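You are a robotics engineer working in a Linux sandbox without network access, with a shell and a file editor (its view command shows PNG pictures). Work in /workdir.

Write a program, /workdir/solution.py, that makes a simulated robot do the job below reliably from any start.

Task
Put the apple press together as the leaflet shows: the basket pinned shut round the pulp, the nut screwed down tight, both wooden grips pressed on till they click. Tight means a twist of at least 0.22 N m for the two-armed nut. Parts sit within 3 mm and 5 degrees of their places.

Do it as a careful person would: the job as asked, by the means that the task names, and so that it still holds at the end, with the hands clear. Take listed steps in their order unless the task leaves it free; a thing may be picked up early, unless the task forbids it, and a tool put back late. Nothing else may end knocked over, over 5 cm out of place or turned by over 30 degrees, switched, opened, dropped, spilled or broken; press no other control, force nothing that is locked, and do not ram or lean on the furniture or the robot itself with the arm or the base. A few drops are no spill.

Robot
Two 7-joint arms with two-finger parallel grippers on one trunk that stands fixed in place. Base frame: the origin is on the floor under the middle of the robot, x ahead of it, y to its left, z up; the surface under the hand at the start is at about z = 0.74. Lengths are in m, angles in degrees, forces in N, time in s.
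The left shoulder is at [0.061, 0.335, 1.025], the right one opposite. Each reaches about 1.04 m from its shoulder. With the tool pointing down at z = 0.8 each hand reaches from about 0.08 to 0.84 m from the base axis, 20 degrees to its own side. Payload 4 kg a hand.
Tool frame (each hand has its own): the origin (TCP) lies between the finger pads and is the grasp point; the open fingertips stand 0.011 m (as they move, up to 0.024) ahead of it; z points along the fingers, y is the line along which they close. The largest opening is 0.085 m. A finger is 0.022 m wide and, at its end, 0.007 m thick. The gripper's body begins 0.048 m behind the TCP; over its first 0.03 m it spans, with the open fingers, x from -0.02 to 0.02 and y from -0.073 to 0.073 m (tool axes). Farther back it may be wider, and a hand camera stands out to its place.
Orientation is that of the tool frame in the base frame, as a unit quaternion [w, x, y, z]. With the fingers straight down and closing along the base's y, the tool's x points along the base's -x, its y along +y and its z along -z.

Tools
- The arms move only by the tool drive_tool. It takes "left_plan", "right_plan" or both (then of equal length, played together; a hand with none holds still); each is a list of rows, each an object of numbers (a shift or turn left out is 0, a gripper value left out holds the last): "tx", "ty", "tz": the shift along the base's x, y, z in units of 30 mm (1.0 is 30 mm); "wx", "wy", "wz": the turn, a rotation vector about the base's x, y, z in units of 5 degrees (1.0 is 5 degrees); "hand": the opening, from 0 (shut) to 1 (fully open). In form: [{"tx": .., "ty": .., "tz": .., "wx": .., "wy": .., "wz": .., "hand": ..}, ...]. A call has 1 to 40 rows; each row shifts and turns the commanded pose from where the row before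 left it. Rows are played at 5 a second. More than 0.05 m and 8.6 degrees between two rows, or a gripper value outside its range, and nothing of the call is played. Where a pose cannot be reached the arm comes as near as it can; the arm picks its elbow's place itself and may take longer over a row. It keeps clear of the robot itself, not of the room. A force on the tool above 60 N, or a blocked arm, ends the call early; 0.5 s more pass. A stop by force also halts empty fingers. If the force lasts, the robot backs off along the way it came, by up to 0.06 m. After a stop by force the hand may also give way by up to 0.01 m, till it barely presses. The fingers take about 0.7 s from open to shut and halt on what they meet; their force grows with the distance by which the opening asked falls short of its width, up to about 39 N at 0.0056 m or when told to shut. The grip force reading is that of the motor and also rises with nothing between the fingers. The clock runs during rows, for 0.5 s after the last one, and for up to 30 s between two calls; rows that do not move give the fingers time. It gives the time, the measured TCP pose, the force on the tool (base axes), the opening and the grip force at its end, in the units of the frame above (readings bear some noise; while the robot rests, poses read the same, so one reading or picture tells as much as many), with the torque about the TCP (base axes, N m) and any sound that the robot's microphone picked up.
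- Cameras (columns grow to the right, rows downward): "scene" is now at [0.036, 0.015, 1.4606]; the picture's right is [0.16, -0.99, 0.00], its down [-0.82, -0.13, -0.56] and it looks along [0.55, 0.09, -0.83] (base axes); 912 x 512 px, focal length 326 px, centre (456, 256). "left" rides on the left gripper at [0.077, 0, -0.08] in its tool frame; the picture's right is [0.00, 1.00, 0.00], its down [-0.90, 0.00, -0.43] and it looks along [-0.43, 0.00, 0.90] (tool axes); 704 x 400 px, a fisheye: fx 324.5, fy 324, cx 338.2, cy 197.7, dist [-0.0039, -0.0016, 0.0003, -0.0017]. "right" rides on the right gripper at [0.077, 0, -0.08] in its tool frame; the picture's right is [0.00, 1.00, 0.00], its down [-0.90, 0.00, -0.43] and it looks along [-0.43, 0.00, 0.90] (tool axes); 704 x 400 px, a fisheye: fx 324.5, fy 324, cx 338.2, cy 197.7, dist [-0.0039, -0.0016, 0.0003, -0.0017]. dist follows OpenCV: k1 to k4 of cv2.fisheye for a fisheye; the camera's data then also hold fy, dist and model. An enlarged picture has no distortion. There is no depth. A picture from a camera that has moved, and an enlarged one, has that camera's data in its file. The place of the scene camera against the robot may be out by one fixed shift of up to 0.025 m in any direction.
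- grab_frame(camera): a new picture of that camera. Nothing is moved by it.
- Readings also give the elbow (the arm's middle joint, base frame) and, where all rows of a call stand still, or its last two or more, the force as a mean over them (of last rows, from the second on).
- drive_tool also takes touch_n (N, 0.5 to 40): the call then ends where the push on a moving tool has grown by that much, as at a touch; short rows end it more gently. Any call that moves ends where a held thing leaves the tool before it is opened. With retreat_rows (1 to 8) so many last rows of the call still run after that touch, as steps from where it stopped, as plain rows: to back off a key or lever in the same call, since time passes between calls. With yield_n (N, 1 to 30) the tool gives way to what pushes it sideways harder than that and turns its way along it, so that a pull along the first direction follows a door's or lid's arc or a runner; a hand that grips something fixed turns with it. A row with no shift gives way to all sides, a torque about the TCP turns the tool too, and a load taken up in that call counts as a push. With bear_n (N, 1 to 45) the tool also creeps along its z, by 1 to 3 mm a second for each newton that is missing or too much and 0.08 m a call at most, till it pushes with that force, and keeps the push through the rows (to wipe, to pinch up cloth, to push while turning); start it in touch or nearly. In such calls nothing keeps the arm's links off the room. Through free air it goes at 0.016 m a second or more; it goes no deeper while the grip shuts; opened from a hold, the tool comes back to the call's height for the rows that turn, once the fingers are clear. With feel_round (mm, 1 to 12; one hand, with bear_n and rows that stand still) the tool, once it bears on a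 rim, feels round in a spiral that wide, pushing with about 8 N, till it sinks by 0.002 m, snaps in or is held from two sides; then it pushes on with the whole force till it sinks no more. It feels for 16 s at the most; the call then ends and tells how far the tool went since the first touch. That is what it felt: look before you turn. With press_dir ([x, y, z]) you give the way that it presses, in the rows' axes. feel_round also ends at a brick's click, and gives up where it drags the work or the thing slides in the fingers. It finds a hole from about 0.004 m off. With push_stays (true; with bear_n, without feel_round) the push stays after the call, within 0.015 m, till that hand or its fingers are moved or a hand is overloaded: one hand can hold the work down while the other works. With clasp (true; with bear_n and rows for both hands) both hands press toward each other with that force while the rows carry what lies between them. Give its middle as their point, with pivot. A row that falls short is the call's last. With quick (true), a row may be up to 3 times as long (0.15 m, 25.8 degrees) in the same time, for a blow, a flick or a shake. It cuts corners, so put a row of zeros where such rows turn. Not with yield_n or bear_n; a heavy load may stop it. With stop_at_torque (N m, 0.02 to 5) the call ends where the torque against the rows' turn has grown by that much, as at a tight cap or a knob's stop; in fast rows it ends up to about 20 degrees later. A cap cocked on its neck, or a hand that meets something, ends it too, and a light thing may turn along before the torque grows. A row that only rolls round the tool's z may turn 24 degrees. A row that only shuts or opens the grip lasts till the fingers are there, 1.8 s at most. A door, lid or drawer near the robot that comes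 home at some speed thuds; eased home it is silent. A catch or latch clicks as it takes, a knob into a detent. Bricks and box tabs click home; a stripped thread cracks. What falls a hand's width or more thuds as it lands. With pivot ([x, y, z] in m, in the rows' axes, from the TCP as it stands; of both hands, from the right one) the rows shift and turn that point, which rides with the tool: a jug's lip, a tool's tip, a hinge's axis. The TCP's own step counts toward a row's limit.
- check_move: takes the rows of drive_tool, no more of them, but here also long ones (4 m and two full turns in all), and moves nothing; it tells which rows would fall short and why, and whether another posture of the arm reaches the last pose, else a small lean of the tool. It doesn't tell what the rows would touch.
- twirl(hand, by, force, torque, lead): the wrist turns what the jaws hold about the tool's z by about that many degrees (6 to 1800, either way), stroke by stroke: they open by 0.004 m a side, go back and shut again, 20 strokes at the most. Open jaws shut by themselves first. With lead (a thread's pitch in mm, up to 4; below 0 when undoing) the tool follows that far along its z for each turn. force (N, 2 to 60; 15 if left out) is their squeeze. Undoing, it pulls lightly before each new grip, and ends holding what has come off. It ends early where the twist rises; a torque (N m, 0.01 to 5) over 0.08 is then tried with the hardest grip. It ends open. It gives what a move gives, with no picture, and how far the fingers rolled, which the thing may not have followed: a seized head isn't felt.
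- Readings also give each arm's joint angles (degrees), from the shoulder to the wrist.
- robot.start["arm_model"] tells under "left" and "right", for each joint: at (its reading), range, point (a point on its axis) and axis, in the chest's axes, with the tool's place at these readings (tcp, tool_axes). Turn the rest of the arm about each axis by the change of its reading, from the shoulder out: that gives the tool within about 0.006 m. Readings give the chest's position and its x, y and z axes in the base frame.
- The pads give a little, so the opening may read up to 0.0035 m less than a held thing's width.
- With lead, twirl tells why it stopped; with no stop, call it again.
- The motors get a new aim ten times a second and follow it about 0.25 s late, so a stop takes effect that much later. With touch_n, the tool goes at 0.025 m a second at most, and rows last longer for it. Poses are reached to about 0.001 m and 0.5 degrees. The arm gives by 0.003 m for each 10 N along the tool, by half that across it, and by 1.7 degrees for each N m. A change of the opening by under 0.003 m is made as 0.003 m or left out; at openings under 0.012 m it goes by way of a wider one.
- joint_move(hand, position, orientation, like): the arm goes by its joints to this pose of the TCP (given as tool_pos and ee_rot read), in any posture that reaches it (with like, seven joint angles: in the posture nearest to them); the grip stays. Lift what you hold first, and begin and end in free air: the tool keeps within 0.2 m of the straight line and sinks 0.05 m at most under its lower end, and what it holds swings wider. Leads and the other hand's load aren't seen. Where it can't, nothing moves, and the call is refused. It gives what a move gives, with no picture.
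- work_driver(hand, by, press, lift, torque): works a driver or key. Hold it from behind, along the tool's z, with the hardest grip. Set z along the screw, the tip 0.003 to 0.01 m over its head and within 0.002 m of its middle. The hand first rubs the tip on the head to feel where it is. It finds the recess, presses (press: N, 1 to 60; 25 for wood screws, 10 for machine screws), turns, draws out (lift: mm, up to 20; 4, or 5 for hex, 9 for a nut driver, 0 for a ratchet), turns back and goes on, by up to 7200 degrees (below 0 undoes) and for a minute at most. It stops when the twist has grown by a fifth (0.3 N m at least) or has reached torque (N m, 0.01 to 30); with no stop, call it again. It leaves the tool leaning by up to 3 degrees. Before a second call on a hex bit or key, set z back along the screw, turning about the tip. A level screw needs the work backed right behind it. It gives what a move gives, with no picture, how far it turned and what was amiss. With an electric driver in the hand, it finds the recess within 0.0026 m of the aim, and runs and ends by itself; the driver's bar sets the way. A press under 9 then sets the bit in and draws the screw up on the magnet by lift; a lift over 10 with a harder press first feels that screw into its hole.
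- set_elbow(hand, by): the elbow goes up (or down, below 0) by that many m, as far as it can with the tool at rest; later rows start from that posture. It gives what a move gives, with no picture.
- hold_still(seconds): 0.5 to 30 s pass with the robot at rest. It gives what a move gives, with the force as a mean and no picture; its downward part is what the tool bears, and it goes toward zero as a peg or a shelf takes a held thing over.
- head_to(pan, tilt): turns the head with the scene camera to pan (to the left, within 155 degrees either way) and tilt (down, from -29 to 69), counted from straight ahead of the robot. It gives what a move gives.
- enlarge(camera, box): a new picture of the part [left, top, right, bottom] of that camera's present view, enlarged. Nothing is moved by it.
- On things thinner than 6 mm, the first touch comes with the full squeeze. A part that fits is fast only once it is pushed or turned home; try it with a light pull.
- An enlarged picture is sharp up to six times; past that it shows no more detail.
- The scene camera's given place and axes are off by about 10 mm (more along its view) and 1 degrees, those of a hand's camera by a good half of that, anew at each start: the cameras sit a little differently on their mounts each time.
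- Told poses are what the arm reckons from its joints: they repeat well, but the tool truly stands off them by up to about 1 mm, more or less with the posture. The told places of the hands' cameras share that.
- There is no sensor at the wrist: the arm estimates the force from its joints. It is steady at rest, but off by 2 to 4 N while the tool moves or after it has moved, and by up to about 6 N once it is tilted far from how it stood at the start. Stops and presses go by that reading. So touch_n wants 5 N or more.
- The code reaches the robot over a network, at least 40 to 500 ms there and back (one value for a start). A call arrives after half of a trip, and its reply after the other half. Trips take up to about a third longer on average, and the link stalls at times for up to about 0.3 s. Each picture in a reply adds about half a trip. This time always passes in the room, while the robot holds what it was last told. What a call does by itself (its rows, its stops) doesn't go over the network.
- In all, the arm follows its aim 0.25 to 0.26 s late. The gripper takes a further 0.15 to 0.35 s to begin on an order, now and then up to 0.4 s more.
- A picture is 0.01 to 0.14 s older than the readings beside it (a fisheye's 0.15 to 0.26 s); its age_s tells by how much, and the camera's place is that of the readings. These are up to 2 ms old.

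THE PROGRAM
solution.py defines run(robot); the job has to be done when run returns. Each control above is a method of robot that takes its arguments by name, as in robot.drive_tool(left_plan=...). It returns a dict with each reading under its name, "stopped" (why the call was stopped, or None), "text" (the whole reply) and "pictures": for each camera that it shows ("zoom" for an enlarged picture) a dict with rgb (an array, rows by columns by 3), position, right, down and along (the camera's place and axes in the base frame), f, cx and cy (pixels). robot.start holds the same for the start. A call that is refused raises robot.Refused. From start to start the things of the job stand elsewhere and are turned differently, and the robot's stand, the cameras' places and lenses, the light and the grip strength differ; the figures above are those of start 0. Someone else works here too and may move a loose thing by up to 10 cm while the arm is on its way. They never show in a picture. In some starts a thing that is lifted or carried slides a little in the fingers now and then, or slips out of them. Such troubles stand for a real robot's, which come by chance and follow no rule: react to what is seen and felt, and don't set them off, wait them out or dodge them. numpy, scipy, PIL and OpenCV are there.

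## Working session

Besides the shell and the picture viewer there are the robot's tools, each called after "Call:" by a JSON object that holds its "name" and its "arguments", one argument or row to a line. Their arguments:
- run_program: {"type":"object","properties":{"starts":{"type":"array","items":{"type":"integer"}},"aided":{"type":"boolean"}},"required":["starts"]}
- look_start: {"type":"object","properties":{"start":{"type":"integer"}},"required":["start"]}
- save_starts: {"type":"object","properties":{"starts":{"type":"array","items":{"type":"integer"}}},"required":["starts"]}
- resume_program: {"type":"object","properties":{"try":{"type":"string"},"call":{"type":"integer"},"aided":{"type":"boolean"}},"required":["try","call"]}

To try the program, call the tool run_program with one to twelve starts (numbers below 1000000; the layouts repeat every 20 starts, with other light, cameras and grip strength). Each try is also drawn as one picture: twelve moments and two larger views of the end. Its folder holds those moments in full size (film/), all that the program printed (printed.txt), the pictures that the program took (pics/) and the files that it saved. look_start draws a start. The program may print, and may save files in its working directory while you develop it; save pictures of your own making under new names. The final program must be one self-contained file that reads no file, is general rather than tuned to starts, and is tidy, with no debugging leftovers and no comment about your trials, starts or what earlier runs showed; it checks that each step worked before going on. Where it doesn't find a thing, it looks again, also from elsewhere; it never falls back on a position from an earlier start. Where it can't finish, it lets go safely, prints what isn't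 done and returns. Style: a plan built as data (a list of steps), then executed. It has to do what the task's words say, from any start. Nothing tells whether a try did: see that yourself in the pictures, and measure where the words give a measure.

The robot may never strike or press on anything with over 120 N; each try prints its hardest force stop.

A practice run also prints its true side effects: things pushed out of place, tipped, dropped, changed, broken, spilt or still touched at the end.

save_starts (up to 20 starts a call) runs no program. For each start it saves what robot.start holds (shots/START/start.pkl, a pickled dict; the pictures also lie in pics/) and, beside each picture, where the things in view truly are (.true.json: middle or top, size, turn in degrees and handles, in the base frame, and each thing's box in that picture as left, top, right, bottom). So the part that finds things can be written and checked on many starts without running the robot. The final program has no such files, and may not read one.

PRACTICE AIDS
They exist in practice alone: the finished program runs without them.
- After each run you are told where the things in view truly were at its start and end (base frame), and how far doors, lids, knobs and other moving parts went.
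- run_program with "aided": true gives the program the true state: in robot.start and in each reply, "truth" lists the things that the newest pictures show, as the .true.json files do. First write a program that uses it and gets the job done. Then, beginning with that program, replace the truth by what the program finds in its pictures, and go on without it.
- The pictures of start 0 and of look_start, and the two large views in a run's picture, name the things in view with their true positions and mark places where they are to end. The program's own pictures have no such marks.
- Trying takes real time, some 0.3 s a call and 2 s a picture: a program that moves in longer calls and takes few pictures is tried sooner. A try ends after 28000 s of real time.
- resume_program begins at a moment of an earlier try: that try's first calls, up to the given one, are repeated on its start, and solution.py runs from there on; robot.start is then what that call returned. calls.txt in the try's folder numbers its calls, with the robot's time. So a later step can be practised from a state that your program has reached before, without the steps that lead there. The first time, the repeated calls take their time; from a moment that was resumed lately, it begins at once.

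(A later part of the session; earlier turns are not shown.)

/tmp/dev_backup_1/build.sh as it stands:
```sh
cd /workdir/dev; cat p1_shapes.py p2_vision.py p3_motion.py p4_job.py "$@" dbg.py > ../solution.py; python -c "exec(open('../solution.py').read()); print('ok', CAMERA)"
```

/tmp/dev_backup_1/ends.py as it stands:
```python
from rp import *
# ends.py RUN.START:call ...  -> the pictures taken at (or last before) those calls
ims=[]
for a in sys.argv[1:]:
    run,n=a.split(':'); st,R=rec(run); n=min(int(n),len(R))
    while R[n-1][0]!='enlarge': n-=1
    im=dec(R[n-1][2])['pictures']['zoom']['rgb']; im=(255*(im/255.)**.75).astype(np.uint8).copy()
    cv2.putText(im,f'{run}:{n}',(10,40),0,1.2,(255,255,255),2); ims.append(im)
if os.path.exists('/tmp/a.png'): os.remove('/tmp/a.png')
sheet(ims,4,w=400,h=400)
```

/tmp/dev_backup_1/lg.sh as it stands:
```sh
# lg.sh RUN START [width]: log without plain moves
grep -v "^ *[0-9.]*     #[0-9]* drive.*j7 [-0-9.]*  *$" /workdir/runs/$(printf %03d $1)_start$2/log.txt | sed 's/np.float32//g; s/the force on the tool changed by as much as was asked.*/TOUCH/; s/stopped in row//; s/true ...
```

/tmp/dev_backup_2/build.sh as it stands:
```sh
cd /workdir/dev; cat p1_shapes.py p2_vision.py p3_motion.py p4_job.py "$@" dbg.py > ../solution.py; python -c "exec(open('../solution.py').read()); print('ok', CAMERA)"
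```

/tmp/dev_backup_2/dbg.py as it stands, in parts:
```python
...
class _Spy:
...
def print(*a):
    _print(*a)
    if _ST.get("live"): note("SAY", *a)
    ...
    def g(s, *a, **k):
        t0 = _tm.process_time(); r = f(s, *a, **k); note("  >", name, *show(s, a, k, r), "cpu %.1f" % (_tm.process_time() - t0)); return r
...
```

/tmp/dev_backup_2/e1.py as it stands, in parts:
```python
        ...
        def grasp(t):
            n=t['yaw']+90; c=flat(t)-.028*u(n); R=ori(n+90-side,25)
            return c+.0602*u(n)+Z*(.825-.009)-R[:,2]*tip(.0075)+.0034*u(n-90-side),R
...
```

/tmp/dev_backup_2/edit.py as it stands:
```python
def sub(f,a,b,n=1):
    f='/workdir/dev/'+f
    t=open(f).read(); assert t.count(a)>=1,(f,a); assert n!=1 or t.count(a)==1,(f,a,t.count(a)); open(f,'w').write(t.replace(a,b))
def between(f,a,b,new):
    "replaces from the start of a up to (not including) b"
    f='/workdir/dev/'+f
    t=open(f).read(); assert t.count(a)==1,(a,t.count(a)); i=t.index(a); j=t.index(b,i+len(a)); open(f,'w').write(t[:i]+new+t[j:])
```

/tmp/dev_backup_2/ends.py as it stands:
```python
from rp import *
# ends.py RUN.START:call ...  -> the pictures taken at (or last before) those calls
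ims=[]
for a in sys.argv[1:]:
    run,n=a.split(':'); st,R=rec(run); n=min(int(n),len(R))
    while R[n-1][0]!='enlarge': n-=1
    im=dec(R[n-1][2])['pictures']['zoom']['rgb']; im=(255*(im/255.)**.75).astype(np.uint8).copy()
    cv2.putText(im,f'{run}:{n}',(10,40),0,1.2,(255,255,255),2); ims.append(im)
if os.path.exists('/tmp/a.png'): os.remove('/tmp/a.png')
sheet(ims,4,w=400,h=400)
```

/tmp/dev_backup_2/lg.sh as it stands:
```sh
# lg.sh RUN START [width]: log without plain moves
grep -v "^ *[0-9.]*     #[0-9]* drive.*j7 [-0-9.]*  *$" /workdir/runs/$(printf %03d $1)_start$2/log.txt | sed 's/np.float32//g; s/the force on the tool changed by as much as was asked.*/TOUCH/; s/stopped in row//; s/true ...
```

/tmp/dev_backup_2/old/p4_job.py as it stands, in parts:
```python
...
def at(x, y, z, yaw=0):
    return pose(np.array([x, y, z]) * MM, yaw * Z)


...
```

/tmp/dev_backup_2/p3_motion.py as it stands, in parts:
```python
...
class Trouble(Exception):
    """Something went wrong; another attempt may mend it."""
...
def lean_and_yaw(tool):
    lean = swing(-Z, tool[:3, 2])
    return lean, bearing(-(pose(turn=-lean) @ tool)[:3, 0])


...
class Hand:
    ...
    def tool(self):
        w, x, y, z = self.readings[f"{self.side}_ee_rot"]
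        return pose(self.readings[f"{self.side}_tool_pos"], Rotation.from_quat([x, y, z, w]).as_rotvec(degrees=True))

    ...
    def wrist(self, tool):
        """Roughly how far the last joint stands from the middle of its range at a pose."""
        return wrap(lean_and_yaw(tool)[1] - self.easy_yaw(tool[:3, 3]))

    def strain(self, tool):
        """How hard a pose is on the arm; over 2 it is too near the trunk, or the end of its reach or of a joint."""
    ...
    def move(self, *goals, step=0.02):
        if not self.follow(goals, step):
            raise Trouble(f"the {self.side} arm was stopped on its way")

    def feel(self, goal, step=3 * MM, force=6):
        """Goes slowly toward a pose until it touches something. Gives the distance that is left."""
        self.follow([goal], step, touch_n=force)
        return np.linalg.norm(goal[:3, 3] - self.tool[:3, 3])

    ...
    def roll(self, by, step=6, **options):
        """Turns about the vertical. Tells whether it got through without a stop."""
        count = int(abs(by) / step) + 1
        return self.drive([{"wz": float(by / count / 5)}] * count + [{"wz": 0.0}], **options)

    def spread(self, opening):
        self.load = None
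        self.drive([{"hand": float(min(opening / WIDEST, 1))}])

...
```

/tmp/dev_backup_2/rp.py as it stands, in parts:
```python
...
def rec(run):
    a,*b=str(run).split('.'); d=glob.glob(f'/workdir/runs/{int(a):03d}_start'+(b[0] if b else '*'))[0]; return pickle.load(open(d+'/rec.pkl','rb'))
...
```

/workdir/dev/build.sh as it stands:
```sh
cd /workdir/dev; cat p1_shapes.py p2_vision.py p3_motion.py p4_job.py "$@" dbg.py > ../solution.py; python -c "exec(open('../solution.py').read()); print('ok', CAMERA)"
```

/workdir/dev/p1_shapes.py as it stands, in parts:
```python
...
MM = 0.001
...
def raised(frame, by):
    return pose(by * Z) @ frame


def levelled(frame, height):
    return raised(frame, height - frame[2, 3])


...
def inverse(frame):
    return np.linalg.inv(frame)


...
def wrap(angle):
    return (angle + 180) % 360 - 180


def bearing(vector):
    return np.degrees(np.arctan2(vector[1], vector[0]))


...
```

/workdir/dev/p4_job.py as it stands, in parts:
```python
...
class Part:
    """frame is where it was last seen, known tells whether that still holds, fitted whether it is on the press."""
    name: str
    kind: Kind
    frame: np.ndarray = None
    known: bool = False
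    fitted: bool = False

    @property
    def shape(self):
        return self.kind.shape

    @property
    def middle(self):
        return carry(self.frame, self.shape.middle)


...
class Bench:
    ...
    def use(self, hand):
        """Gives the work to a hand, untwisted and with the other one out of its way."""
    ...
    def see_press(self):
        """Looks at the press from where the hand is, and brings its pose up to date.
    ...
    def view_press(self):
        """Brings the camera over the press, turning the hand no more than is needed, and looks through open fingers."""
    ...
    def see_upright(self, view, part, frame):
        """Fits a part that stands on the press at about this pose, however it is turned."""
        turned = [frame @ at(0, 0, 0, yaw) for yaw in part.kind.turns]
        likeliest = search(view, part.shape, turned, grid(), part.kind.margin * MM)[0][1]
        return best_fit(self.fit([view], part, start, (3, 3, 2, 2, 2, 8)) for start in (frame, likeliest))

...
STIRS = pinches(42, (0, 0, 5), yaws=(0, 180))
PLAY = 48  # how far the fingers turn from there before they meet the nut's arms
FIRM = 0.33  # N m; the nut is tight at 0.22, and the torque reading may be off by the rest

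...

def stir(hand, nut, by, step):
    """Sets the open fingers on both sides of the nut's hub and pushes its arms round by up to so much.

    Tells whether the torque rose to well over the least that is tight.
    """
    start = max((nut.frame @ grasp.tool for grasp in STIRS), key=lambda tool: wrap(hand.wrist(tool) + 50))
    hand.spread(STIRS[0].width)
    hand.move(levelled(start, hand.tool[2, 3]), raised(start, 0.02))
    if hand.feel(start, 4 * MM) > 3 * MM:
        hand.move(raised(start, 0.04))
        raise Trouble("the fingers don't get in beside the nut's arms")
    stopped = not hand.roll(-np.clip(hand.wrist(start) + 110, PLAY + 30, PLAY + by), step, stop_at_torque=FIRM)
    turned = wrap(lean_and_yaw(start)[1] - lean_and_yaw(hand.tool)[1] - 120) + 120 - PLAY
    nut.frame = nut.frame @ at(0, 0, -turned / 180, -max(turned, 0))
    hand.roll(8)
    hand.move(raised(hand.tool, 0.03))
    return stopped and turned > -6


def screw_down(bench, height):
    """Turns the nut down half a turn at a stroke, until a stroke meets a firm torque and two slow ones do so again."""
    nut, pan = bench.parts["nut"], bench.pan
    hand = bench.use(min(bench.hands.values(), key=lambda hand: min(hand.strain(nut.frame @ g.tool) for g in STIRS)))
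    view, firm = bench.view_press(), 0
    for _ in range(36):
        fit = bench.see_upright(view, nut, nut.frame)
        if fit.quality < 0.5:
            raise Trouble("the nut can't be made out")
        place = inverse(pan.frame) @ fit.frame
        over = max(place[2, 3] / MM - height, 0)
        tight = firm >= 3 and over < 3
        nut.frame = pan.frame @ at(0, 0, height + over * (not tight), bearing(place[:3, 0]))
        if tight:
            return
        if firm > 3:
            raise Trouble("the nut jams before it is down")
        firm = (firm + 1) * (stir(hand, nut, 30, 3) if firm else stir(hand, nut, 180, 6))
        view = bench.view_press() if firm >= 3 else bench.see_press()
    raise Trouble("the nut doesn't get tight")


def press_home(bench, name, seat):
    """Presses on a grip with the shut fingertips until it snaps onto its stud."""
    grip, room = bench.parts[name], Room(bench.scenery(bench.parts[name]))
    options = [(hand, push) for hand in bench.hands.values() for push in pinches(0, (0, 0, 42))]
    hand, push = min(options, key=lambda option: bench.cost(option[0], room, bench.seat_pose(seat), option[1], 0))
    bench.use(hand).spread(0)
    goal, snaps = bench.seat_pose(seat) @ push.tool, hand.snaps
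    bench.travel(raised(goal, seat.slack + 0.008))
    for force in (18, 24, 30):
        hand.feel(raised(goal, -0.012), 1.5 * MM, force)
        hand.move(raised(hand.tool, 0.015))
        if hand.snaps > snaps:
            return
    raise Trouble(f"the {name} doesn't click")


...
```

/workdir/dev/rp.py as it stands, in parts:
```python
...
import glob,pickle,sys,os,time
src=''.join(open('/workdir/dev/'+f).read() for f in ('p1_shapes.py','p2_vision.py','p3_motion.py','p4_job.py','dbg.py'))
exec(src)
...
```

```bash
cd /workdir/dev; python - <<'EOF'
from edit import *
between('p4_job.py','def stir(','def press_home(','''def stir(hand, nut, by, step):
    """Sets the open fingers on both sides of the nut's hub and pushes its arms round by up to so much.

    Gives the torque that stopped the stroke, or 0 if it ran to its end.
    """
    start = max((nut.frame @ grasp.tool for grasp in STIRS), key=lambda tool: wrap(hand.wrist(tool) + 50))
    hand.spread(STIRS[0].width)
    hand.move(levelled(start, hand.tool[2, 3]), raised(start, 0.02))
    if hand.feel(start, 4 * MM) > 3 * MM:
        hand.move(raised(start, 0.04))
        raise Trouble("the fingers don't get in beside the nut's arms")
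    by, turned, unloaded = np.clip(hand.wrist(start) + 110 - PLAY, 30, by), -PLAY, hand.torque
    for _ in range(4):  # a stop before the fingers meet the arms is a false one
        ran = hand.roll(turned - by, step, stop_at_torque=FIRM)
        turned = wrap(lean_and_yaw(start)[1] - lean_and_yaw(hand.tool)[1] - 120) + 120 - PLAY
        if turned > -6:
            break
    torque = 0 if ran else max(hand.torque - unloaded, FIRM)
    nut.frame = nut.frame @ at(0, 0, -turned / 180, -max(turned, 0))
    hand.roll(8)
    hand.move(raised(hand.tool, 0.03))
    return torque


def screw_down(bench, height):
    """Turns the nut down half a turn at a stroke, until it meets a hard torque, or a firm one three times running."""
    nut, pan = bench.parts["nut"], bench.pan
    hand = bench.use(min(bench.hands.values(), key=lambda hand: min(hand.strain(nut.frame @ g.tool) for g in STIRS)))
    view, stops, tight = bench.view_press(), 0, False
    for _ in range(36):
        fit = bench.see_upright(view, nut, nut.frame)
        if fit.quality < 0.5:
            raise Trouble("the nut can't be made out")
        place = inverse(pan.frame) @ fit.frame
        over = max(place[2, 3] / MM - height, 0)
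        nut.frame = pan.frame @ at(0, 0, height + over * (not tight), bearing(place[:3, 0]))
        if tight and over > 3:
            raise Trouble("the nut jams before it is down")
        if tight:
            return
        torque = stir(hand, nut, 30, 2.5) if stops else stir(hand, nut, 180, 6)
        stops = stops + 1 if torque else 0
        tight = torque > HARD or stops == 3
        view = bench.view_press() if tight else bench.see_press()
    raise Trouble("the nut doesn't get tight")


''')
sub('p4_job.py','''FIRM = 0.33  # N m; the nut is tight at 0.22, and the torque reading may be off by the rest''','''FIRM, HARD = 0.33, 0.47  # N m; the nut is tight at 0.22, and the torque reading is rough''')
sub('p3_motion.py','''    @property
    def body(self):''','''    @property
    def torque(self):
        """The torque on the tool about the vertical."""
        return self.readings[f"{self.side}_moment"][2]

    @property
    def body(self):''')
EOF
cd ..; for s in 43 45 49; do echo == $s; sh dev/lg.sh 25 $s 200 | grep -v "  fit #" | grep -v "evidence" | grep -B8 -E "SAY Setback: the (black|second pin)" | head -70; done
```

```text
== 43
  12.9 STEP calibrate ('right',) 0 call 4
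  32.6 STEP calibrate ('left',) 0 call 13
  58.1 STEP find_parts () 0 call 22
  94.5 STEP set_on ('black-eyed half',) 0 call 54
  94.5   > plan black-eyed half ('left', 'pitch 25', 'wrist -92', 'strain 0.16') cpu 0.1
 116.0     #60 drive l [548.4 345.9 830.2] yaw 90.0 lean 25.1 F [-0.6, 1.2, 0.7] w 0.0292 j7 125.3 {'touch_n': 6} 
 117.3   > see_load True [60.16  6.01 90.19] cpu 0.3
 126.5   > see_load False [60.16  6.01 90.19] cpu 0.7
 126.5 SAY Setback: the black-eyed half has shifted in the fingers.
 132.8       TRUTH basket half with black eyes [619. 299. 779.] tilt 89 yaw -96.0 foot 0.727
 132.8       TRUTH brass-headed pin [639. 379. 771.] tilt 0 yaw -79.0 foot 0.744
 132.8       TRUTH pin holder [639. 378. 758.] tilt 0 yaw -82.0 foot 0.74
 132.8     #67 drive l [547.6 293.9 903.2] yaw 113.4 lean 24.6 F [0.1, 0.1, 1.6] w 0.0 j7 101.7  [' 22 (left hand): the held thing left the tool; the commanded pose is now the measured one']
 132.8 SAY Setback: the black-eyed half slipped out of the fingers.
--
 382.6   > see_load True [ 0.25 -0.55 58.79] cpu 0.2
 392.8   > see_load True [ 0.31  1.08 58.86] cpu 0.2
 399.5     #181 drive l [527.7  19.5 869.6] yaw 73.3 lean 0.5 F [-1.0, 2.2, 1.2] w 0.0148 j7 74.5 {'touch_n': 6} [" 21 (left hand): TOUCH
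 399.5   > see_load True [ 0.27  1.05 58.17] cpu 0.2
 400.9       TRUTH brass-headed pin [528.  20. 838.] tilt 0 yaw 179.0 foot 0.811
 406.7   > sits first pin True [-0.11  1.15 -0.72] tilt 0.5 cpu 0.8
 406.7 STEP set_on ('second pin',) 0 call 187
 406.7   > plan second pin ('left', 'pitch 0', 'wrist 3', 'strain 0.00') cpu 0.2
 414.0 SAY Setback: the second pin isn't where it was.
== 45
== 49
```

```bash
cd /workdir; sh dev/lg.sh 25 43 220 | awk '$1>115 && $1<134' | head -30; cd dev; python ends.py 25.43:62 25.43:66 25.43:72; python - <<'EOF'
from rp import *
st,R=rec('25.43')
for i in range(60,67):
    n,k,r=R[i]; print(i+1,n,r.get('left_grip_width'),r.get('left_tool_pos'),[(t['centre'],t['tilt'],t['yaw'],t['foot_top_z']) for t in r.get('truth') or [] if 'black' in t['name']])
EOF
```

```text
 116.0     #60 drive l [548.4 345.9 830.2] yaw 90.0 lean 25.1 F [-0.6, 1.2, 0.7] w 0.0292 j7 125.3 {'touch_n': 6} 
 117.3   fit #62 BLACK_HALF q 0.91 [487.9 339.5 740.6] yaw -0.2 tilt 0.5 d [-0.5 -0.8  0.9] | E [-1.1 -0.5  0.6] yaw -0.2 tt 1
 117.3   > see_load True [60.16  6.01 90.19] cpu 0.3
 126.5   fit #65 PAN q 0.74 [549.6  97.4 740. ] yaw 163.2 tilt 0.0 d [-0.2 -0.   0. ] | E [0. 0. 0.] yaw -0.8 tt 0
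 126.5   fit #66 BLACK_HALF q 0.38 [550.1  98.2 848. ] yaw -16.1 tilt 0.4 d [0.2 0.8 0.2] | E [-6.2 -6.9 25. ] yaw 11.9 tt 5
 126.5   fit #66 BLACK_HALF q 0.36 [549.5  96.8 850.7] yaw -17.0 tilt 1.0 d [-0.4 -0.6 -1.1] | E [-6.8 -8.3 27.7] yaw 11.0 tt 5
 126.5   fit #66 BLACK_HALF q 0.37 [551.   98.4 847.8] yaw -15.9 tilt 0.3 d [ 1.1  0.9 -0. ] | E [-5.3 -6.8 24.8] yaw 12.1 tt 5
 126.5   fit #66 BLACK_HALF q 0.35 [550.3  97.9 847.2] yaw -16.2 tilt 0.3 d [0.4 0.5 3.3] | E [-6.  -7.2 24.2] yaw 11.8 tt 5
 126.5   fit #66 BLACK_HALF q 0.33 [550.1  98.  840.8] yaw -16.2 tilt 0.6 d [0.1 0.5 0.9] | E [-6.2 -7.2 17.8] yaw 11.8 tt 5
 126.5   fit #66 BLACK_HALF q 0.34 [549.8  98.1 837.3] yaw -16.1 tilt 0.7 d [-0.1  0.7  1.4] | E [-6.5 -7.  14.3] yaw 11.9 tt 5
 126.5   > see_load False [60.16  6.01 90.19] cpu 0.7
 126.5 SAY Setback: the black-eyed half has shifted in the fingers.
 132.8       TRUTH basket half with black eyes [619. 299. 779.] tilt 89 yaw -96.0 foot 0.727
 132.8       TRUTH brass-headed pin [639. 379. 771.] tilt 0 yaw -79.0 foot 0.744
 132.8       TRUTH pin holder [639. 378. 758.] tilt 0 yaw -82.0 foot 0.74
 132.8     #67 drive l [547.6 293.9 903.2] yaw 113.4 lean 24.6 F [0.1, 0.1, 1.6] w 0.0 j7 101.7  [' 22 (left hand): the held thing left the tool; the commanded pose is now the measured one']
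 132.8 SAY Setback: the black-eyed half slipped out of the fingers.
 132.8 STEP set_on ('black-eyed half',) 2 call 67
61 drive_tool 0.0096 [0.5486, 0.3459, 0.8304] [([0.517, 0.34, 0.783], 1, -90.0, [0.74, 0.826])]
62 enlarge None None [([0.517, 0.34, 0.783], 1, -90.0, [0.74, 0.826])]
63 drive_tool 0.0096 [0.5487, 0.3461, 0.8449] [([0.517, 0.34, 0.797], 1, -90.0, [0.754, 0.841])]
64 drive_tool 0.0068 [0.6094, 0.0863, 0.938] [([0.581, 0.092, 0.872], 5, -118.0, [0.823, 0.92])]
65 enlarge None None [([0.581, 0.092, 0.872], 5, -118.0, [0.823, 0.92])]
66 enlarge None None [([0.581, 0.092, 0.871], 5, -118.0, [0.823, 0.92])]
67 drive_tool 0.0 [0.5476, 0.2939, 0.9032] [([0.619, 0.299, 0.779], 89, -96.0, [0.727, 0.83])]
```

View /tmp/a.png

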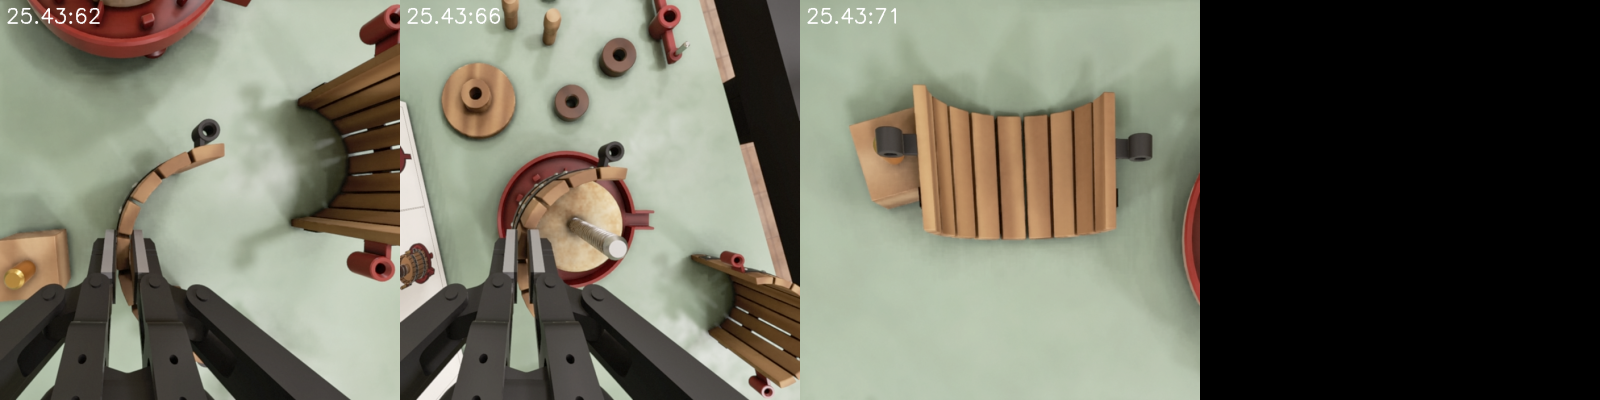

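```bash
cd /workdir/dev; sh build.sh | head -1
```

```text
ok [[ 0.   -0.9  -0.43  0.08]
```

Call:
{"name": "run_program", "arguments": {
  "starts": [52,53,54,55,56,57,58,59,37,38,39,27],
  "aided": true
}}

```text
start 52: the program ran to its end; ended at 926 s after 424 calls; force stops 0; side effects: none; picture: runs/026_start52/film.png
truly, at the start (base frame, m): iron press pan middle [0.45, 0.098, 0.83], turned -91.0 degrees; basket half with black eyes middle [0.65, 0.337, 0.783], turned -64.0 degrees; basket half with red eyes middle [0.338, 0.332, 0.783], turned 88.0 degrees; pressing disc middle [0.552, -0.118, 0.756], turned -98.0 degrees; thick steel washer middle [0.383, -0.207, 0.744], turned -56.0 degrees; brass-headed pin middle [0.532, 0.386, 0.771], turned -84.0 degrees; dark spacer block middle [0.381, -0.04, 0.747], turned -86.0 degrees; brass-headed pin middle [0.669, 0.489, 0.771], turned -83.0 degrees; dark spacer block middle [0.444, -0.127, 0.747], turned -85.0 degrees; two-armed nut middle [0.305, -0.1, 0.76], turned -76.0 degrees; wooden grip middle [0.531, -0.237, 0.761], turned -86.0 degrees; wooden grip middle [0.554, -0.33, 0.761], turned -53.0 degrees; pin holder middle [0.532, 0.386, 0.758], turned -84.0 degrees; leaflet middle [0.742, -0.013, 0.873], turned -86.0 degrees; pin holder middle [0.669, 0.489, 0.758], turned -83.0 degrees
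truly, at the end (base frame, m): iron press pan middle [0.45, 0.098, 0.83], turned -92.0 degrees; basket half with black eyes middle [0.491, 0.096, 0.813], turned -92.0 degrees; basket half with red eyes middle [0.435, 0.098, 0.813], turned 88.0 degrees; pressing disc middle [0.464, 0.099, 0.846], turned -78.0 degrees; thick steel washer middle [0.463, 0.098, 0.896], turned -14.0 degrees; brass-headed pin middle [0.459, 0.017, 0.838], turned 175.0 degrees; dark spacer block middle [0.462, 0.098, 0.884], turned -162.0 degrees; brass-headed pin middle [0.466, 0.177, 0.838], turned 175.0 degrees; dark spacer block middle [0.463, 0.098, 0.869], turned -72.0 degrees; two-armed nut middle [0.463, 0.098, 0.92], turned 177.0 degrees; wooden grip middle [0.515, 0.095, 0.941], turned 27.0 degrees; wooden grip middle [0.411, 0.1, 0.941], turned 0.0 degrees; pin holder middle [0.532, 0.386, 0.758], turned -84.0 degrees
Setback: the second spacer isn't where it was.
Setback: the first grip isn't where it was.
The press is put together.

start 53: the program ran to its end; ended at 893 s after 385 calls; force stops 0; side effects: none; picture: runs/026_start53/film.png
truly, at the start (base frame, m): iron press pan middle [0.53, 0.088, 0.83], turned -94.0 degrees; basket half with black eyes middle [0.539, 0.343, 0.783], turned -113.0 degrees; basket half with red eyes middle [0.379, 0.351, 0.783], turned 86.0 degrees; pressing disc middle [0.561, -0.104, 0.756], turned -84.0 degrees; thick steel washer middle [0.4, -0.211, 0.744], turned -88.0 degrees; brass-headed pin middle [0.469, 0.515, 0.771], turned -118.0 degrees; dark spacer block middle [0.362, -0.021, 0.747], turned -100.0 degrees; brass-headed pin middle [0.656, 0.501, 0.771], turned -84.0 degrees; dark spacer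 block middle [0.399, -0.124, 0.747], turned -95.0 degrees; two-armed nut middle [0.325, -0.138, 0.76], turned -92.0 degrees; wooden grip middle [0.606, -0.236, 0.761], turned -76.0 degrees; wooden grip middle [0.653, -0.238, 0.761], turned -101.0 degrees; leaflet middle [0.787, 0.089, 0.873], turned -98.0 degrees
truly, at the end (base frame, m): iron press pan middle [0.53, 0.089, 0.83], turned -95.0 degrees; basket half with black eyes middle [0.571, 0.085, 0.813], turned -95.0 degrees; basket half with red eyes middle [0.515, 0.09, 0.813], turned 85.0 degrees; pressing disc middle [0.543, 0.087, 0.846], turned -159.0 degrees; thick steel washer middle [0.545, 0.088, 0.896], turned -48.0 degrees; brass-headed pin middle [0.55, 0.167, 0.838], turned 116.0 degrees; dark spacer block middle [0.544, 0.088, 0.869], turned -70.0 degrees; brass-headed pin middle [0.537, 0.007, 0.838], turned 163.0 degrees; dark spacer block middle [0.544, 0.088, 0.884], turned -68.0 degrees; two-armed nut middle [0.543, 0.088, 0.92], turned -65.0 degrees; wooden grip middle [0.565, 0.04, 0.941], turned 5.0 degrees; wooden grip middle [0.522, 0.135, 0.941], turned -9.0 degrees; pin holder middle [0.469, 0.514, 0.758], turned -118.0 degrees; pin holder middle [0.656, 0.501, 0.758], turned -84.0 degrees
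The press is put together.

start 54: the program ran to its end; ended at 1032 s after 451 calls; force stops 0; side effects: none; picture: runs/026_start54/film.png
truly, at the start (base frame, m): iron press pan middle [0.491, 0.072, 0.83], turned -95.0 degrees; basket half with black eyes middle [0.606, 0.346, 0.783], turned -72.0 degrees; basket half with red eyes middle [0.365, 0.347, 0.783], turned 90.0 degrees; pressing disc middle [0.57, -0.136, 0.756], turned -82.0 degrees; thick steel washer middle [0.464, -0.28, 0.744], turned -53.0 degrees; brass-headed pin middle [0.458, 0.375, 0.771], turned -71.0 degrees; dark spacer block middle [0.437, -0.077, 0.747], turned -98.0 degrees; brass-headed pin middle [0.475, 0.515, 0.771], turned -76.0 degrees; dark spacer block middle [0.447, -0.175, 0.747], turned -88.0 degrees; two-armed nut middle [0.333, -0.114, 0.76], turned -99.0 degrees; wooden grip middle [0.53, -0.228, 0.761], turned -110.0 degrees; wooden grip middle [0.636, -0.31, 0.761], turned -112.0 degrees; pin holder middle [0.458, 0.375, 0.758], turned -71.0 degrees
truly, at the end (base frame, m): iron press pan middle [0.491, 0.073, 0.83], turned -96.0 degrees; basket half with black eyes middle [0.532, 0.067, 0.813], turned -96.0 degrees; basket half with red eyes middle [0.476, 0.074, 0.813], turned 84.0 degrees; pressing disc middle [0.504, 0.072, 0.846], turned -150.0 degrees; thick steel washer middle [0.506, 0.071, 0.896], turned -30.0 degrees; brass-headed pin middle [0.496, -0.009, 0.838], turned -174.0 degrees; dark spacer block middle [0.505, 0.072, 0.869], turned -71.0 degrees; brass-headed pin middle [0.513, 0.15, 0.838], turned 162.0 degrees; dark spacer block middle [0.506, 0.072, 0.884], turned -91.0 degrees; two-armed nut middle [0.505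, 0.071, 0.92], turned -172.0 degrees; wooden grip middle [0.556, 0.078, 0.941], turned 172.0 degrees; wooden grip middle [0.453, 0.065, 0.941], turned -47.0 degrees; pin holder middle [0.475, 0.515, 0.758], turned -76.0 degrees; pin holder middle [0.458, 0.375, 0.758], turned -71.0 degrees
Setback: the second spacer slipped out of the fingers.
Setback: the nut slipped out of the fingers.
Setback: the first grip slipped out of the fingers.
The press is put together.

start 55: the program ran to its end; ended at 1117 s after 449 calls; force stops 0; side effects: none; picture: runs/026_start55/film.png
truly, at the start (base frame, m): iron press pan middle [0.476, 0.099, 0.83], turned -117.0 degrees; basket half with black eyes middle [0.547, 0.336, 0.783], turned -81.0 degrees; basket half with red eyes middle [0.345, 0.354, 0.783], turned 89.0 degrees; pressing disc middle [0.604, -0.111, 0.756], turned -98.0 degrees; thick steel washer middle [0.371, -0.138, 0.744], turned -90.0 degrees; brass-headed pin middle [0.358, 0.516, 0.771], turned -73.0 degrees; dark spacer block middle [0.451, -0.081, 0.747], turned -83.0 degrees; brass-headed pin middle [0.448, 0.446, 0.771], turned -104.0 degrees; dark spacer block middle [0.476, -0.192, 0.747], turned -71.0 degrees; two-armed nut middle [0.294, -0.027, 0.76], turned -86.0 degrees; wooden grip middle [0.48, -0.27, 0.761], turned -121.0 degrees; wooden grip middle [0.632, -0.267, 0.761], turned -99.0 degrees; leaflet middle [0.804, 0.216, 0.873], turned -81.0 degrees; pin holder middle [0.448, 0.446, 0.758], turned -104.0 degrees; pin holder middle [0.358, 0.516, 0.758], turned -73.0 degrees
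truly, at the end (base frame, m): iron press pan middle [0.476, 0.1, 0.83], turned -119.0 degrees; basket half with black eyes middle [0.513, 0.08, 0.813], turned -119.0 degrees; basket half with red eyes middle [0.464, 0.107, 0.813], turned 61.0 degrees; pressing disc middle [0.489, 0.093, 0.846], turned -93.0 degrees; thick steel washer middle [0.489, 0.094, 0.896], turned -68.0 degrees; brass-headed pin middle [0.526, 0.164, 0.838], turned -56.0 degrees; dark spacer block middle [0.488, 0.094, 0.884], turned -15.0 degrees; brass-headed pin middle [0.45, 0.023, 0.838], turned 124.0 degrees; dark spacer block middle [0.489, 0.093, 0.869], turned -69.0 degrees; two-armed nut middle [0.488, 0.093, 0.92], turned -150.0 degrees; wooden grip middle [0.443, 0.067, 0.941], turned -82.0 degrees; wooden grip middle [0.533, 0.119, 0.941], turned -105.0 degrees; pin holder middle [0.358, 0.516, 0.758], turned -73.0 degrees; pin holder middle [0.448, 0.446, 0.758], turned -104.0 degrees
Setback: the red-eyed half has shifted in the fingers.
Setback: the second spacer slipped out of the fingers.
Setback: the second grip slipped out of the fingers.
The press is put together.

start 56: the program ran to its end; ended at 932 s after 416 calls; force stops 0; side effects: none; picture: runs/026_start56/film.png
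truly, at the start (base frame, m): iron press pan middle [0.507, 0.12, 0.83], turned -92.0 degrees; basket half with black eyes middle [0.538, 0.33, 0.783], turned -96.0 degrees; basket half with red eyes middle [0.395, 0.342, 0.783], turned 76.0 degrees; pressing disc middle [0.567, -0.127, 0.756], turned -88.0 degrees; thick steel washer middle [0.374, -0.199, 0.744], turned -98.0 degrees; brass-headed pin middle [0.459, 0.505, 0.771], turned -101.0 degrees; dark spacer block middle [0.415, -0.024, 0.747], turned -119.0 degrees; brass-headed pin middle [0.592, 0.519, 0.771], turned -128.0 degrees; dark spacer block middle [0.45, -0.196, 0.747], turned -117.0 degrees; two-armed nut middle [0.302, -0.022, 0.76], turned -96.0 degrees; wooden grip middle [0.594, -0.23, 0.761], turned -114.0 degrees; wooden grip middle [0.584, -0.293, 0.761], turned -107.0 degrees; leaflet middle [0.768, 0.003, 0.873], turned -89.0 degrees
truly, at the end (base frame, m): iron press pan middle [0.507, 0.121, 0.83], turned -96.0 degrees; basket half with black eyes middle [0.548, 0.116, 0.813], turned -96.0 degrees; basket half with red eyes middle [0.492, 0.122, 0.813], turned 84.0 degrees; pressing disc middle [0.52, 0.12, 0.846], turned -46.0 degrees; thick steel washer middle [0.521, 0.121, 0.896], turned -73.0 degrees; brass-headed pin middle [0.512, 0.039, 0.838], turned 134.0 degrees; dark spacer block middle [0.521, 0.12, 0.884], turned -102.0 degrees; brass-headed pin middle [0.527, 0.198, 0.838], turned 117.0 degrees; dark spacer block middle [0.52, 0.12, 0.869], turned -93.0 degrees; two-armed nut middle [0.52, 0.12, 0.92], turned -68.0 degrees; wooden grip middle [0.54, 0.071, 0.941], turned -35.0 degrees; wooden grip middle [0.501, 0.168, 0.941], turned 4.0 degrees; pin holder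 middle [0.459, 0.505, 0.758], turned -101.0 degrees; pin holder middle [0.592, 0.519, 0.758], turned -128.0 degrees
Setback: the nut isn't where it was.
The press is put together.

start 57: the program ran to its end; ended at 979 s after 398 calls; force stops 0; side effects: none; picture: runs/026_start57/film.png
truly, at the start (base frame, m): iron press pan middle [0.499, 0.123, 0.83], turned -93.0 degrees; basket half with black eyes middle [0.513, 0.347, 0.783], turned -83.0 degrees; basket half with red eyes middle [0.397, 0.347, 0.783], turned 91.0 degrees; pressing disc middle [0.555, -0.107, 0.756], turned -94.0 degrees; thick steel washer middle [0.337, -0.234, 0.744], turned -107.0 degrees; brass-headed pin middle [0.42, 0.515, 0.771], turned -98.0 degrees; dark spacer block middle [0.421, -0.047, 0.747], turned -89.0 degrees; brass-headed pin middle [0.545, 0.513, 0.771], turned -67.0 degrees; dark spacer block middle [0.405, -0.176, 0.747], turned -93.0 degrees; two-armed nut middle [0.289, -0.016, 0.76], turned -88.0 degrees; wooden grip middle [0.526, -0.204, 0.761], turned -90.0 degrees; wooden grip middle [0.499, -0.279, 0.761], turned -124.0 degrees; leaflet middle [0.782, 0.195, 0.873], turned -105.0 degrees
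truly, at the end (base frame, m): iron press pan middle [0.499, 0.124, 0.83], turned -95.0 degrees; basket half with black eyes middle [0.541, 0.12, 0.813], turned -95.0 degrees; basket half with red eyes middle [0.484, 0.125, 0.813], turned 85.0 degrees; pressing disc middle [0.512, 0.123, 0.846], turned -159.0 degrees; thick steel washer middle [0.513, 0.123, 0.896], turned -78.0 degrees; brass-headed pin middle [0.505, 0.043, 0.838], turned 133.0 degrees; dark spacer block middle [0.513, 0.122, 0.869], turned -58.0 degrees; brass-headed pin middle [0.52, 0.201, 0.838], turned -180.0 degrees; dark spacer block middle [0.512, 0.123, 0.884], turned -81.0 degrees; two-armed nut middle [0.513, 0.123, 0.92], turned -66.0 degrees; wooden grip middle [0.492, 0.171, 0.941], turned -115.0 degrees; wooden grip middle [0.533, 0.075, 0.941], turned -27.0 degrees; pin holder middle [0.42, 0.516, 0.758], turned -98.0 degrees; pin holder middle [0.545, 0.513, 0.758], turned -67.0 degrees
Setback: the disc isn't where it was.
The press is put together.

start 58: the program ran to its end; ended at 392 s after 230 calls; force stops 0; side effects: none; picture: runs/026_start58/film.png
truly, at the start (base frame, m): iron press pan middle [0.486, 0.102, 0.83], turned -69.0 degrees; basket half with black eyes middle [0.531, 0.351, 0.783], turned -91.0 degrees; basket half with red eyes middle [0.412, 0.336, 0.783], turned 90.0 degrees; pressing disc middle [0.573, -0.121, 0.756], turned -92.0 degrees; thick steel washer middle [0.503, -0.227, 0.744], turned -98.0 degrees; brass-headed pin middle [0.351, 0.511, 0.771], turned -93.0 degrees; dark spacer block middle [0.451, -0.066, 0.747], turned -83.0 degrees; brass-headed pin middle [0.671, 0.398, 0.771], turned -74.0 degrees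; dark spacer block middle [0.402, -0.169, 0.747], turned -99.0 degrees; two-armed nut middle [0.318, -0.115, 0.76], turned -95.0 degrees; wooden grip middle [0.647, -0.242, 0.761], turned -64.0 degrees; wooden grip middle [0.42, -0.247, 0.761], turned -78.0 degrees; pin holder middle [0.671, 0.398, 0.758], turned -74.0 degrees; leaflet middle [0.786, 0.065, 0.873], turned -79.0 degrees; pin holder middle [0.351, 0.511, 0.758], turned -93.0 degrees
truly, at the end (base frame, m): iron press pan middle [0.486, 0.102, 0.83], turned -69.0 degrees; basket half with black eyes middle [0.526, 0.116, 0.813], turned -70.0 degrees; basket half with red eyes middle [0.472, 0.097, 0.813], turned 111.0 degrees; pressing disc middle [0.573, -0.121, 0.756], turned -92.0 degrees; thick steel washer middle [0.503, -0.227, 0.744], turned -98.0 degrees; brass-headed pin middle [0.351, 0.511, 0.771], turned -93.0 degrees; dark spacer block middle [0.451, -0.066, 0.747], turned -83.0 degrees; brass-headed pin middle [0.527, 0.031, 0.838], turned -157.0 degrees; dark spacer block middle [0.402, -0.169, 0.747], turned -99.0 degrees; two-armed nut middle [0.318, -0.115, 0.76], turned -95.0 degrees; wooden grip middle [0.647, -0.242, 0.761], turned -64.0 degrees; wooden grip middle [0.42, -0.247, 0.761], turned -78.0 degrees; pin holder middle [0.351, 0.511, 0.758], turned -93.0 degrees; pin holder middle [0.671, 0.398, 0.758], turned -74.0 degrees
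Traceback (most recent call last):
  File "solution.py", line 1483, in run
    try: _run(_Spy(robot))
         ~~~~^^^^^^^^^^^^^
  File "solution.py", line 1398, in run
    while steps and attempt(bench, steps[0][1], *steps[0][2]):
                    ~~~~~~~^^^^^^^^^^^^^^^^^^^^^^^^^^^^^^^^^^
  File "solution.py", line 1479, in attempt
    return _attempt(bench, f, *a)
  File "solution.py", line 1389, in attempt
    action(bench, *arguments)
    ~~~~~~^^^^^^^^^^^^^^^^^^^
  File "solution.py", line 1478, in f
    return action(bench, *a)
  File "solution.py", line 1290, in set_on
    bench.fetch(part, seat)
    ~~~~~~~~~~~^^^^^^^^^^^^
  File "solution.py", line 1140, in fetch
    self.find_again(part)
    ~~~~~~~~~~~~~~~^^^^^^
  File "solution.py", line 1032, in find_again
    self.find([part], spots[2:], fallen=True)
    ~~~~~~~~~^^^^^^^^^^^^^^^^^^^^^^^^^^^^^^^^
  File "solution.py", line 1021, in find
    self.spot(view, part, spot, fallen)
    ~~~~~~~~~^^^^^^^^^^^^^^^^^^^^^^^^^^
  File "solution.py", line 1011, in spot
    return any(self.inspect(part, frame, postures) for evidence, frame in hints[:2] if evidence)
  File "solution.py", line 1011, in <genexpr>
    return any(self.inspect(part, frame, postures) for evidence, frame in hints[:2] if evidence)
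               ~~~~~~~~~~~~^^^^^^^^^^^^^^^^^^^^^^^
  File "solution.py", line 1462, in g
    t0 = _tm.process_time(); r = f(s, *a, **k); note("  >", name, *show(s, a, k, r), "cpu %.1f" % (_tm.process_time() - t0)); return r
                                                                   ~~~~^^^^^^^^^^^^
  File "solution.py", line 1469, in <lambda>
    _wrap(Bench, "inspect", lambda s, a, k, r: (a[0].name, r, a[0].middle * 1000, "tilt %.0f" % tilt(a[0].frame)))
                                                              ^^^^^^^^^^^
  File "solution.py", line 811, in middle
    return carry(self.frame, self.shape.middle)
  File "solution.py", line 55, in carry
    return np.asarray(points) @ frame[:3, :3].T + frame[:3, 3]
                                ~~~~~^^^^^^^^
TypeError: 'NoneType' object is not subscriptable

start 59: the program ran to its end; ended at 856 s after 389 calls; force stops 0; side effects: none; picture: runs/026_start59/film.png
truly, at the start (base frame, m): iron press pan middle [0.475, 0.084, 0.83], turned -85.0 degrees; basket half with black eyes middle [0.518, 0.328, 0.783], turned -101.0 degrees; basket half with red eyes middle [0.393, 0.345, 0.783], turned 83.0 degrees; pressing disc middle [0.555, -0.097, 0.756], turned -96.0 degrees; thick steel washer middle [0.414, -0.27, 0.744], turned -105.0 degrees; brass-headed pin middle [0.448, 0.492, 0.771], turned -95.0 degrees; dark spacer block middle [0.375, -0.095, 0.747], turned -105.0 degrees; brass-headed pin middle [0.646, 0.476, 0.771], turned -106.0 degrees; dark spacer block middle [0.41, -0.175, 0.747], turned -69.0 degrees; two-armed nut middle [0.304, -0.116, 0.76], turned -87.0 degrees; wooden grip middle [0.655, -0.217, 0.761], turned -62.0 degrees; wooden grip middle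 [0.543, -0.207, 0.761], turned -64.0 degrees; leaflet middle [0.764, 0.217, 0.873], turned -91.0 degrees
truly, at the end (base frame, m): iron press pan middle [0.475, 0.084, 0.83], turned -86.0 degrees; basket half with black eyes middle [0.516, 0.086, 0.813], turned -86.0 degrees; basket half with red eyes middle [0.46, 0.082, 0.813], turned 94.0 degrees; pressing disc middle [0.488, 0.085, 0.846], turned -102.0 degrees; thick steel washer middle [0.488, 0.084, 0.896], turned -85.0 degrees; brass-headed pin middle [0.492, 0.004, 0.838], turned 155.0 degrees; dark spacer block middle [0.488, 0.086, 0.884], turned -112.0 degrees; brass-headed pin middle [0.483, 0.163, 0.838], turned 157.0 degrees; dark spacer block middle [0.489, 0.085, 0.869], turned -50.0 degrees; two-armed nut middle [0.488, 0.085, 0.92], turned -161.0 degrees; wooden grip middle [0.538, 0.101, 0.941], turned -74.0 degrees; wooden grip middle [0.439, 0.068, 0.941], turned -38.0 degrees; pin holder middle [0.448, 0.492, 0.758], turned -95.0 degrees; pin holder middle [0.646, 0.476, 0.758], turned -106.0 degrees
The press is put together.

start 37: the program ran to its end; ended at 915 s after 396 calls; force stops 0; side effects: none; picture: runs/026_start37/film.png
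truly, at the start (base frame, m): iron press pan middle [0.499, 0.123, 0.83], turned -93.0 degrees; basket half with black eyes middle [0.513, 0.347, 0.783], turned -83.0 degrees; basket half with red eyes middle [0.397, 0.347, 0.783], turned 91.0 degrees; pressing disc middle [0.555, -0.107, 0.756], turned -94.0 degrees; thick steel washer middle [0.337, -0.234, 0.744], turned -107.0 degrees; brass-headed pin middle [0.42, 0.515, 0.771], turned -98.0 degrees; dark spacer block middle [0.421, -0.047, 0.747], turned -89.0 degrees; brass-headed pin middle [0.545, 0.513, 0.771], turned -67.0 degrees; dark spacer block middle [0.405, -0.176, 0.747], turned -93.0 degrees; two-armed nut middle [0.289, -0.016, 0.76], turned -88.0 degrees; wooden grip middle [0.526, -0.204, 0.761], turned -90.0 degrees; wooden grip middle [0.499, -0.279, 0.761], turned -124.0 degrees; leaflet middle [0.782, 0.195, 0.873], turned -105.0 degrees; pin holder middle [0.545, 0.513, 0.758], turned -67.0 degrees; pin holder middle [0.42, 0.515, 0.758], turned -98.0 degrees
truly, at the end (base frame, m): iron press pan middle [0.499, 0.124, 0.83], turned -93.0 degrees; basket half with black eyes middle [0.541, 0.121, 0.813], turned -94.0 degrees; basket half with red eyes middle [0.484, 0.124, 0.813], turned 86.0 degrees; pressing disc middle [0.514, 0.122, 0.846], turned -168.0 degrees; thick steel washer middle [0.512, 0.123, 0.896], turned -64.0 degrees; brass-headed pin middle [0.517, 0.203, 0.838], turned 137.0 degrees; dark spacer block middle [0.513, 0.122, 0.869], turned -55.0 degrees; brass-headed pin middle [0.507, 0.042, 0.838], turned -179.0 degrees; dark spacer block middle [0.513, 0.122, 0.884], turned -65.0 degrees; two-armed nut middle [0.512, 0.123, 0.92], turned -51.0 degrees;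 wooden grip middle [0.479, 0.163, 0.941], turned -115.0 degrees; wooden grip middle [0.546, 0.083, 0.941], turned -28.0 degrees; pin holder middle [0.42, 0.515, 0.758], turned -98.0 degrees; pin holder middle [0.545, 0.512, 0.758], turned -67.0 degrees
Setback: the disc isn't where it was.
The press is put together.

start 38: the program ran to its end; ended at 1028 s after 430 calls; force stops 0; side effects: none; picture: runs/026_start38/film.png
truly, at the start (base frame, m): iron press pan middle [0.486, 0.102, 0.83], turned -69.0 degrees; basket half with black eyes middle [0.531, 0.351, 0.783], turned -91.0 degrees; basket half with red eyes middle [0.412, 0.336, 0.783], turned 90.0 degrees; pressing disc middle [0.573, -0.121, 0.756], turned -92.0 degrees; thick steel washer middle [0.503, -0.227, 0.744], turned -98.0 degrees; brass-headed pin middle [0.351, 0.511, 0.771], turned -93.0 degrees; dark spacer block middle [0.451, -0.066, 0.747], turned -83.0 degrees; brass-headed pin middle [0.671, 0.398, 0.771], turned -74.0 degrees; dark spacer block middle [0.402, -0.169, 0.747], turned -99.0 degrees; two-armed nut middle [0.318, -0.115, 0.76], turned -95.0 degrees; wooden grip middle [0.647, -0.242, 0.761], turned -64.0 degrees; wooden grip middle [0.42, -0.247, 0.761], turned -78.0 degrees
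truly, at the end (base frame, m): iron press pan middle [0.486, 0.103, 0.83], turned -69.0 degrees; basket half with black eyes middle [0.525, 0.116, 0.813], turned -70.0 degrees; basket half with red eyes middle [0.472, 0.097, 0.813], turned 110.0 degrees; pressing disc middle [0.499, 0.108, 0.846], turned -40.0 degrees; thick steel washer middle [0.5, 0.108, 0.896], turned -57.0 degrees; brass-headed pin middle [0.526, 0.031, 0.838], turned 168.0 degrees; dark spacer block middle [0.499, 0.108, 0.869], turned -86.0 degrees; brass-headed pin middle [0.471, 0.182, 0.838], turned -147.0 degrees; dark spacer block middle [0.499, 0.107, 0.884], turned -91.0 degrees; two-armed nut middle [0.499, 0.107, 0.92], turned -158.0 degrees; wooden grip middle [0.451, 0.088, 0.941], turned -19.0 degrees; wooden grip middle [0.547, 0.127, 0.941], turned -117.0 degrees; pin holder middle [0.351, 0.511, 0.758], turned -93.0 degrees
The press is put together.

start 39: the program ran to its end; ended at 946 s after 412 calls; force stops 0; side effects: none; picture: runs/026_start39/film.png
truly, at the start (base frame, m): iron press pan middle [0.475, 0.084, 0.83], turned -85.0 degrees; basket half with black eyes middle [0.518, 0.328, 0.783], turned -101.0 degrees; basket half with red eyes middle [0.393, 0.345, 0.783], turned 83.0 degrees; pressing disc middle [0.555, -0.097, 0.756], turned -96.0 degrees; thick steel washer middle [0.414, -0.27, 0.744], turned -105.0 degrees; brass-headed pin middle [0.448, 0.492, 0.771], turned -95.0 degrees; dark spacer block middle [0.375, -0.095, 0.747], turned -105.0 degrees; brass-headed pin middle [0.646, 0.476, 0.771], turned -106.0 degrees; dark spacer block middle [0.41, -0.175, 0.747], turned -69.0 degrees; two-armed nut middle [0.304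, -0.116, 0.76], turned -87.0 degrees; wooden grip middle [0.655, -0.217, 0.761], turned -62.0 degrees; wooden grip middle [0.543, -0.207, 0.761], turned -64.0 degrees; leaflet middle [0.764, 0.217, 0.873], turned -91.0 degrees
truly, at the end (base frame, m): iron press pan middle [0.475, 0.084, 0.83], turned -86.0 degrees; basket half with black eyes middle [0.517, 0.086, 0.813], turned -86.0 degrees; basket half with red eyes middle [0.461, 0.082, 0.813], turned 94.0 degrees; pressing disc middle [0.488, 0.085, 0.846], turned -176.0 degrees; thick steel washer middle [0.489, 0.085, 0.896], turned -84.0 degrees; brass-headed pin middle [0.494, 0.004, 0.838], turned 159.0 degrees; dark spacer block middle [0.489, 0.085, 0.884], turned -113.0 degrees; brass-headed pin middle [0.483, 0.163, 0.838], turned 156.0 degrees; dark spacer block middle [0.488, 0.084, 0.869], turned -65.0 degrees; two-armed nut middle [0.488, 0.085, 0.92], turned -146.0 degrees; wooden grip middle [0.445, 0.055, 0.941], turned -30.0 degrees; wooden grip middle [0.531, 0.114, 0.941], turned 29.0 degrees; pin holder middle [0.448, 0.492, 0.758], turned -95.0 degrees; pin holder middle [0.646, 0.476, 0.758], turned -106.0 degrees
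Setback: the fingers missed the black-eyed half.
The press is put together.

start 27: the program ran to its end; ended at 907 s after 412 calls; force stops 0; side effects: none; picture: runs/026_start27/film.png
truly, at the start (base frame, m): iron press pan middle [0.505, 0.102, 0.83], turned -98.0 degrees; basket half with black eyes middle [0.589, 0.314, 0.783], turned -96.0 degrees; basket half with red eyes middle [0.377, 0.33, 0.783], turned 108.0 degrees; pressing disc middle [0.608, -0.125, 0.756], turned -102.0 degrees; thick steel washer middle [0.408, -0.234, 0.744], turned -82.0 degrees; brass-headed pin middle [0.398, 0.482, 0.771], turned -104.0 degrees; dark spacer block middle [0.474, -0.043, 0.747], turned -91.0 degrees; brass-headed pin middle [0.568, 0.529, 0.771], turned -74.0 degrees; dark spacer block middle [0.459, -0.152, 0.747], turned -86.0 degrees; two-armed nut middle [0.341, -0.096, 0.76], turned -87.0 degrees; wooden grip middle [0.485, -0.283, 0.761], turned -79.0 degrees; wooden grip middle [0.627, -0.272, 0.761], turned -128.0 degrees; leaflet middle [0.773, 0.173, 0.873], turned -84.0 degrees
truly, at the end (base frame, m): iron press pan middle [0.506, 0.102, 0.83], turned -98.0 degrees; basket half with black eyes middle [0.546, 0.096, 0.813], turned -98.0 degrees; basket half with red eyes middle [0.491, 0.104, 0.813], turned 82.0 degrees; pressing disc middle [0.519, 0.1, 0.846], turned -173.0 degrees; thick steel washer middle [0.52, 0.101, 0.896], turned -75.0 degrees; brass-headed pin middle [0.53, 0.179, 0.838], turned 130.0 degrees; dark spacer block middle [0.519, 0.101, 0.884], turned -14.0 degrees; brass-headed pin middle [0.507, 0.021, 0.838], turned 166.0 degrees; dark spacer block middle [0.519, 0.101, 0.869],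 turned -77.0 degrees; two-armed nut middle [0.519, 0.1, 0.92], turned -157.0 degrees; wooden grip middle [0.567, 0.12, 0.941], turned 20.0 degrees; wooden grip middle [0.471, 0.08, 0.941], turned -81.0 degrees; pin holder middle [0.398, 0.481, 0.758], turned -104.0 degrees; pin holder middle [0.568, 0.529, 0.758], turned -74.0 degrees
The press is put together.
```

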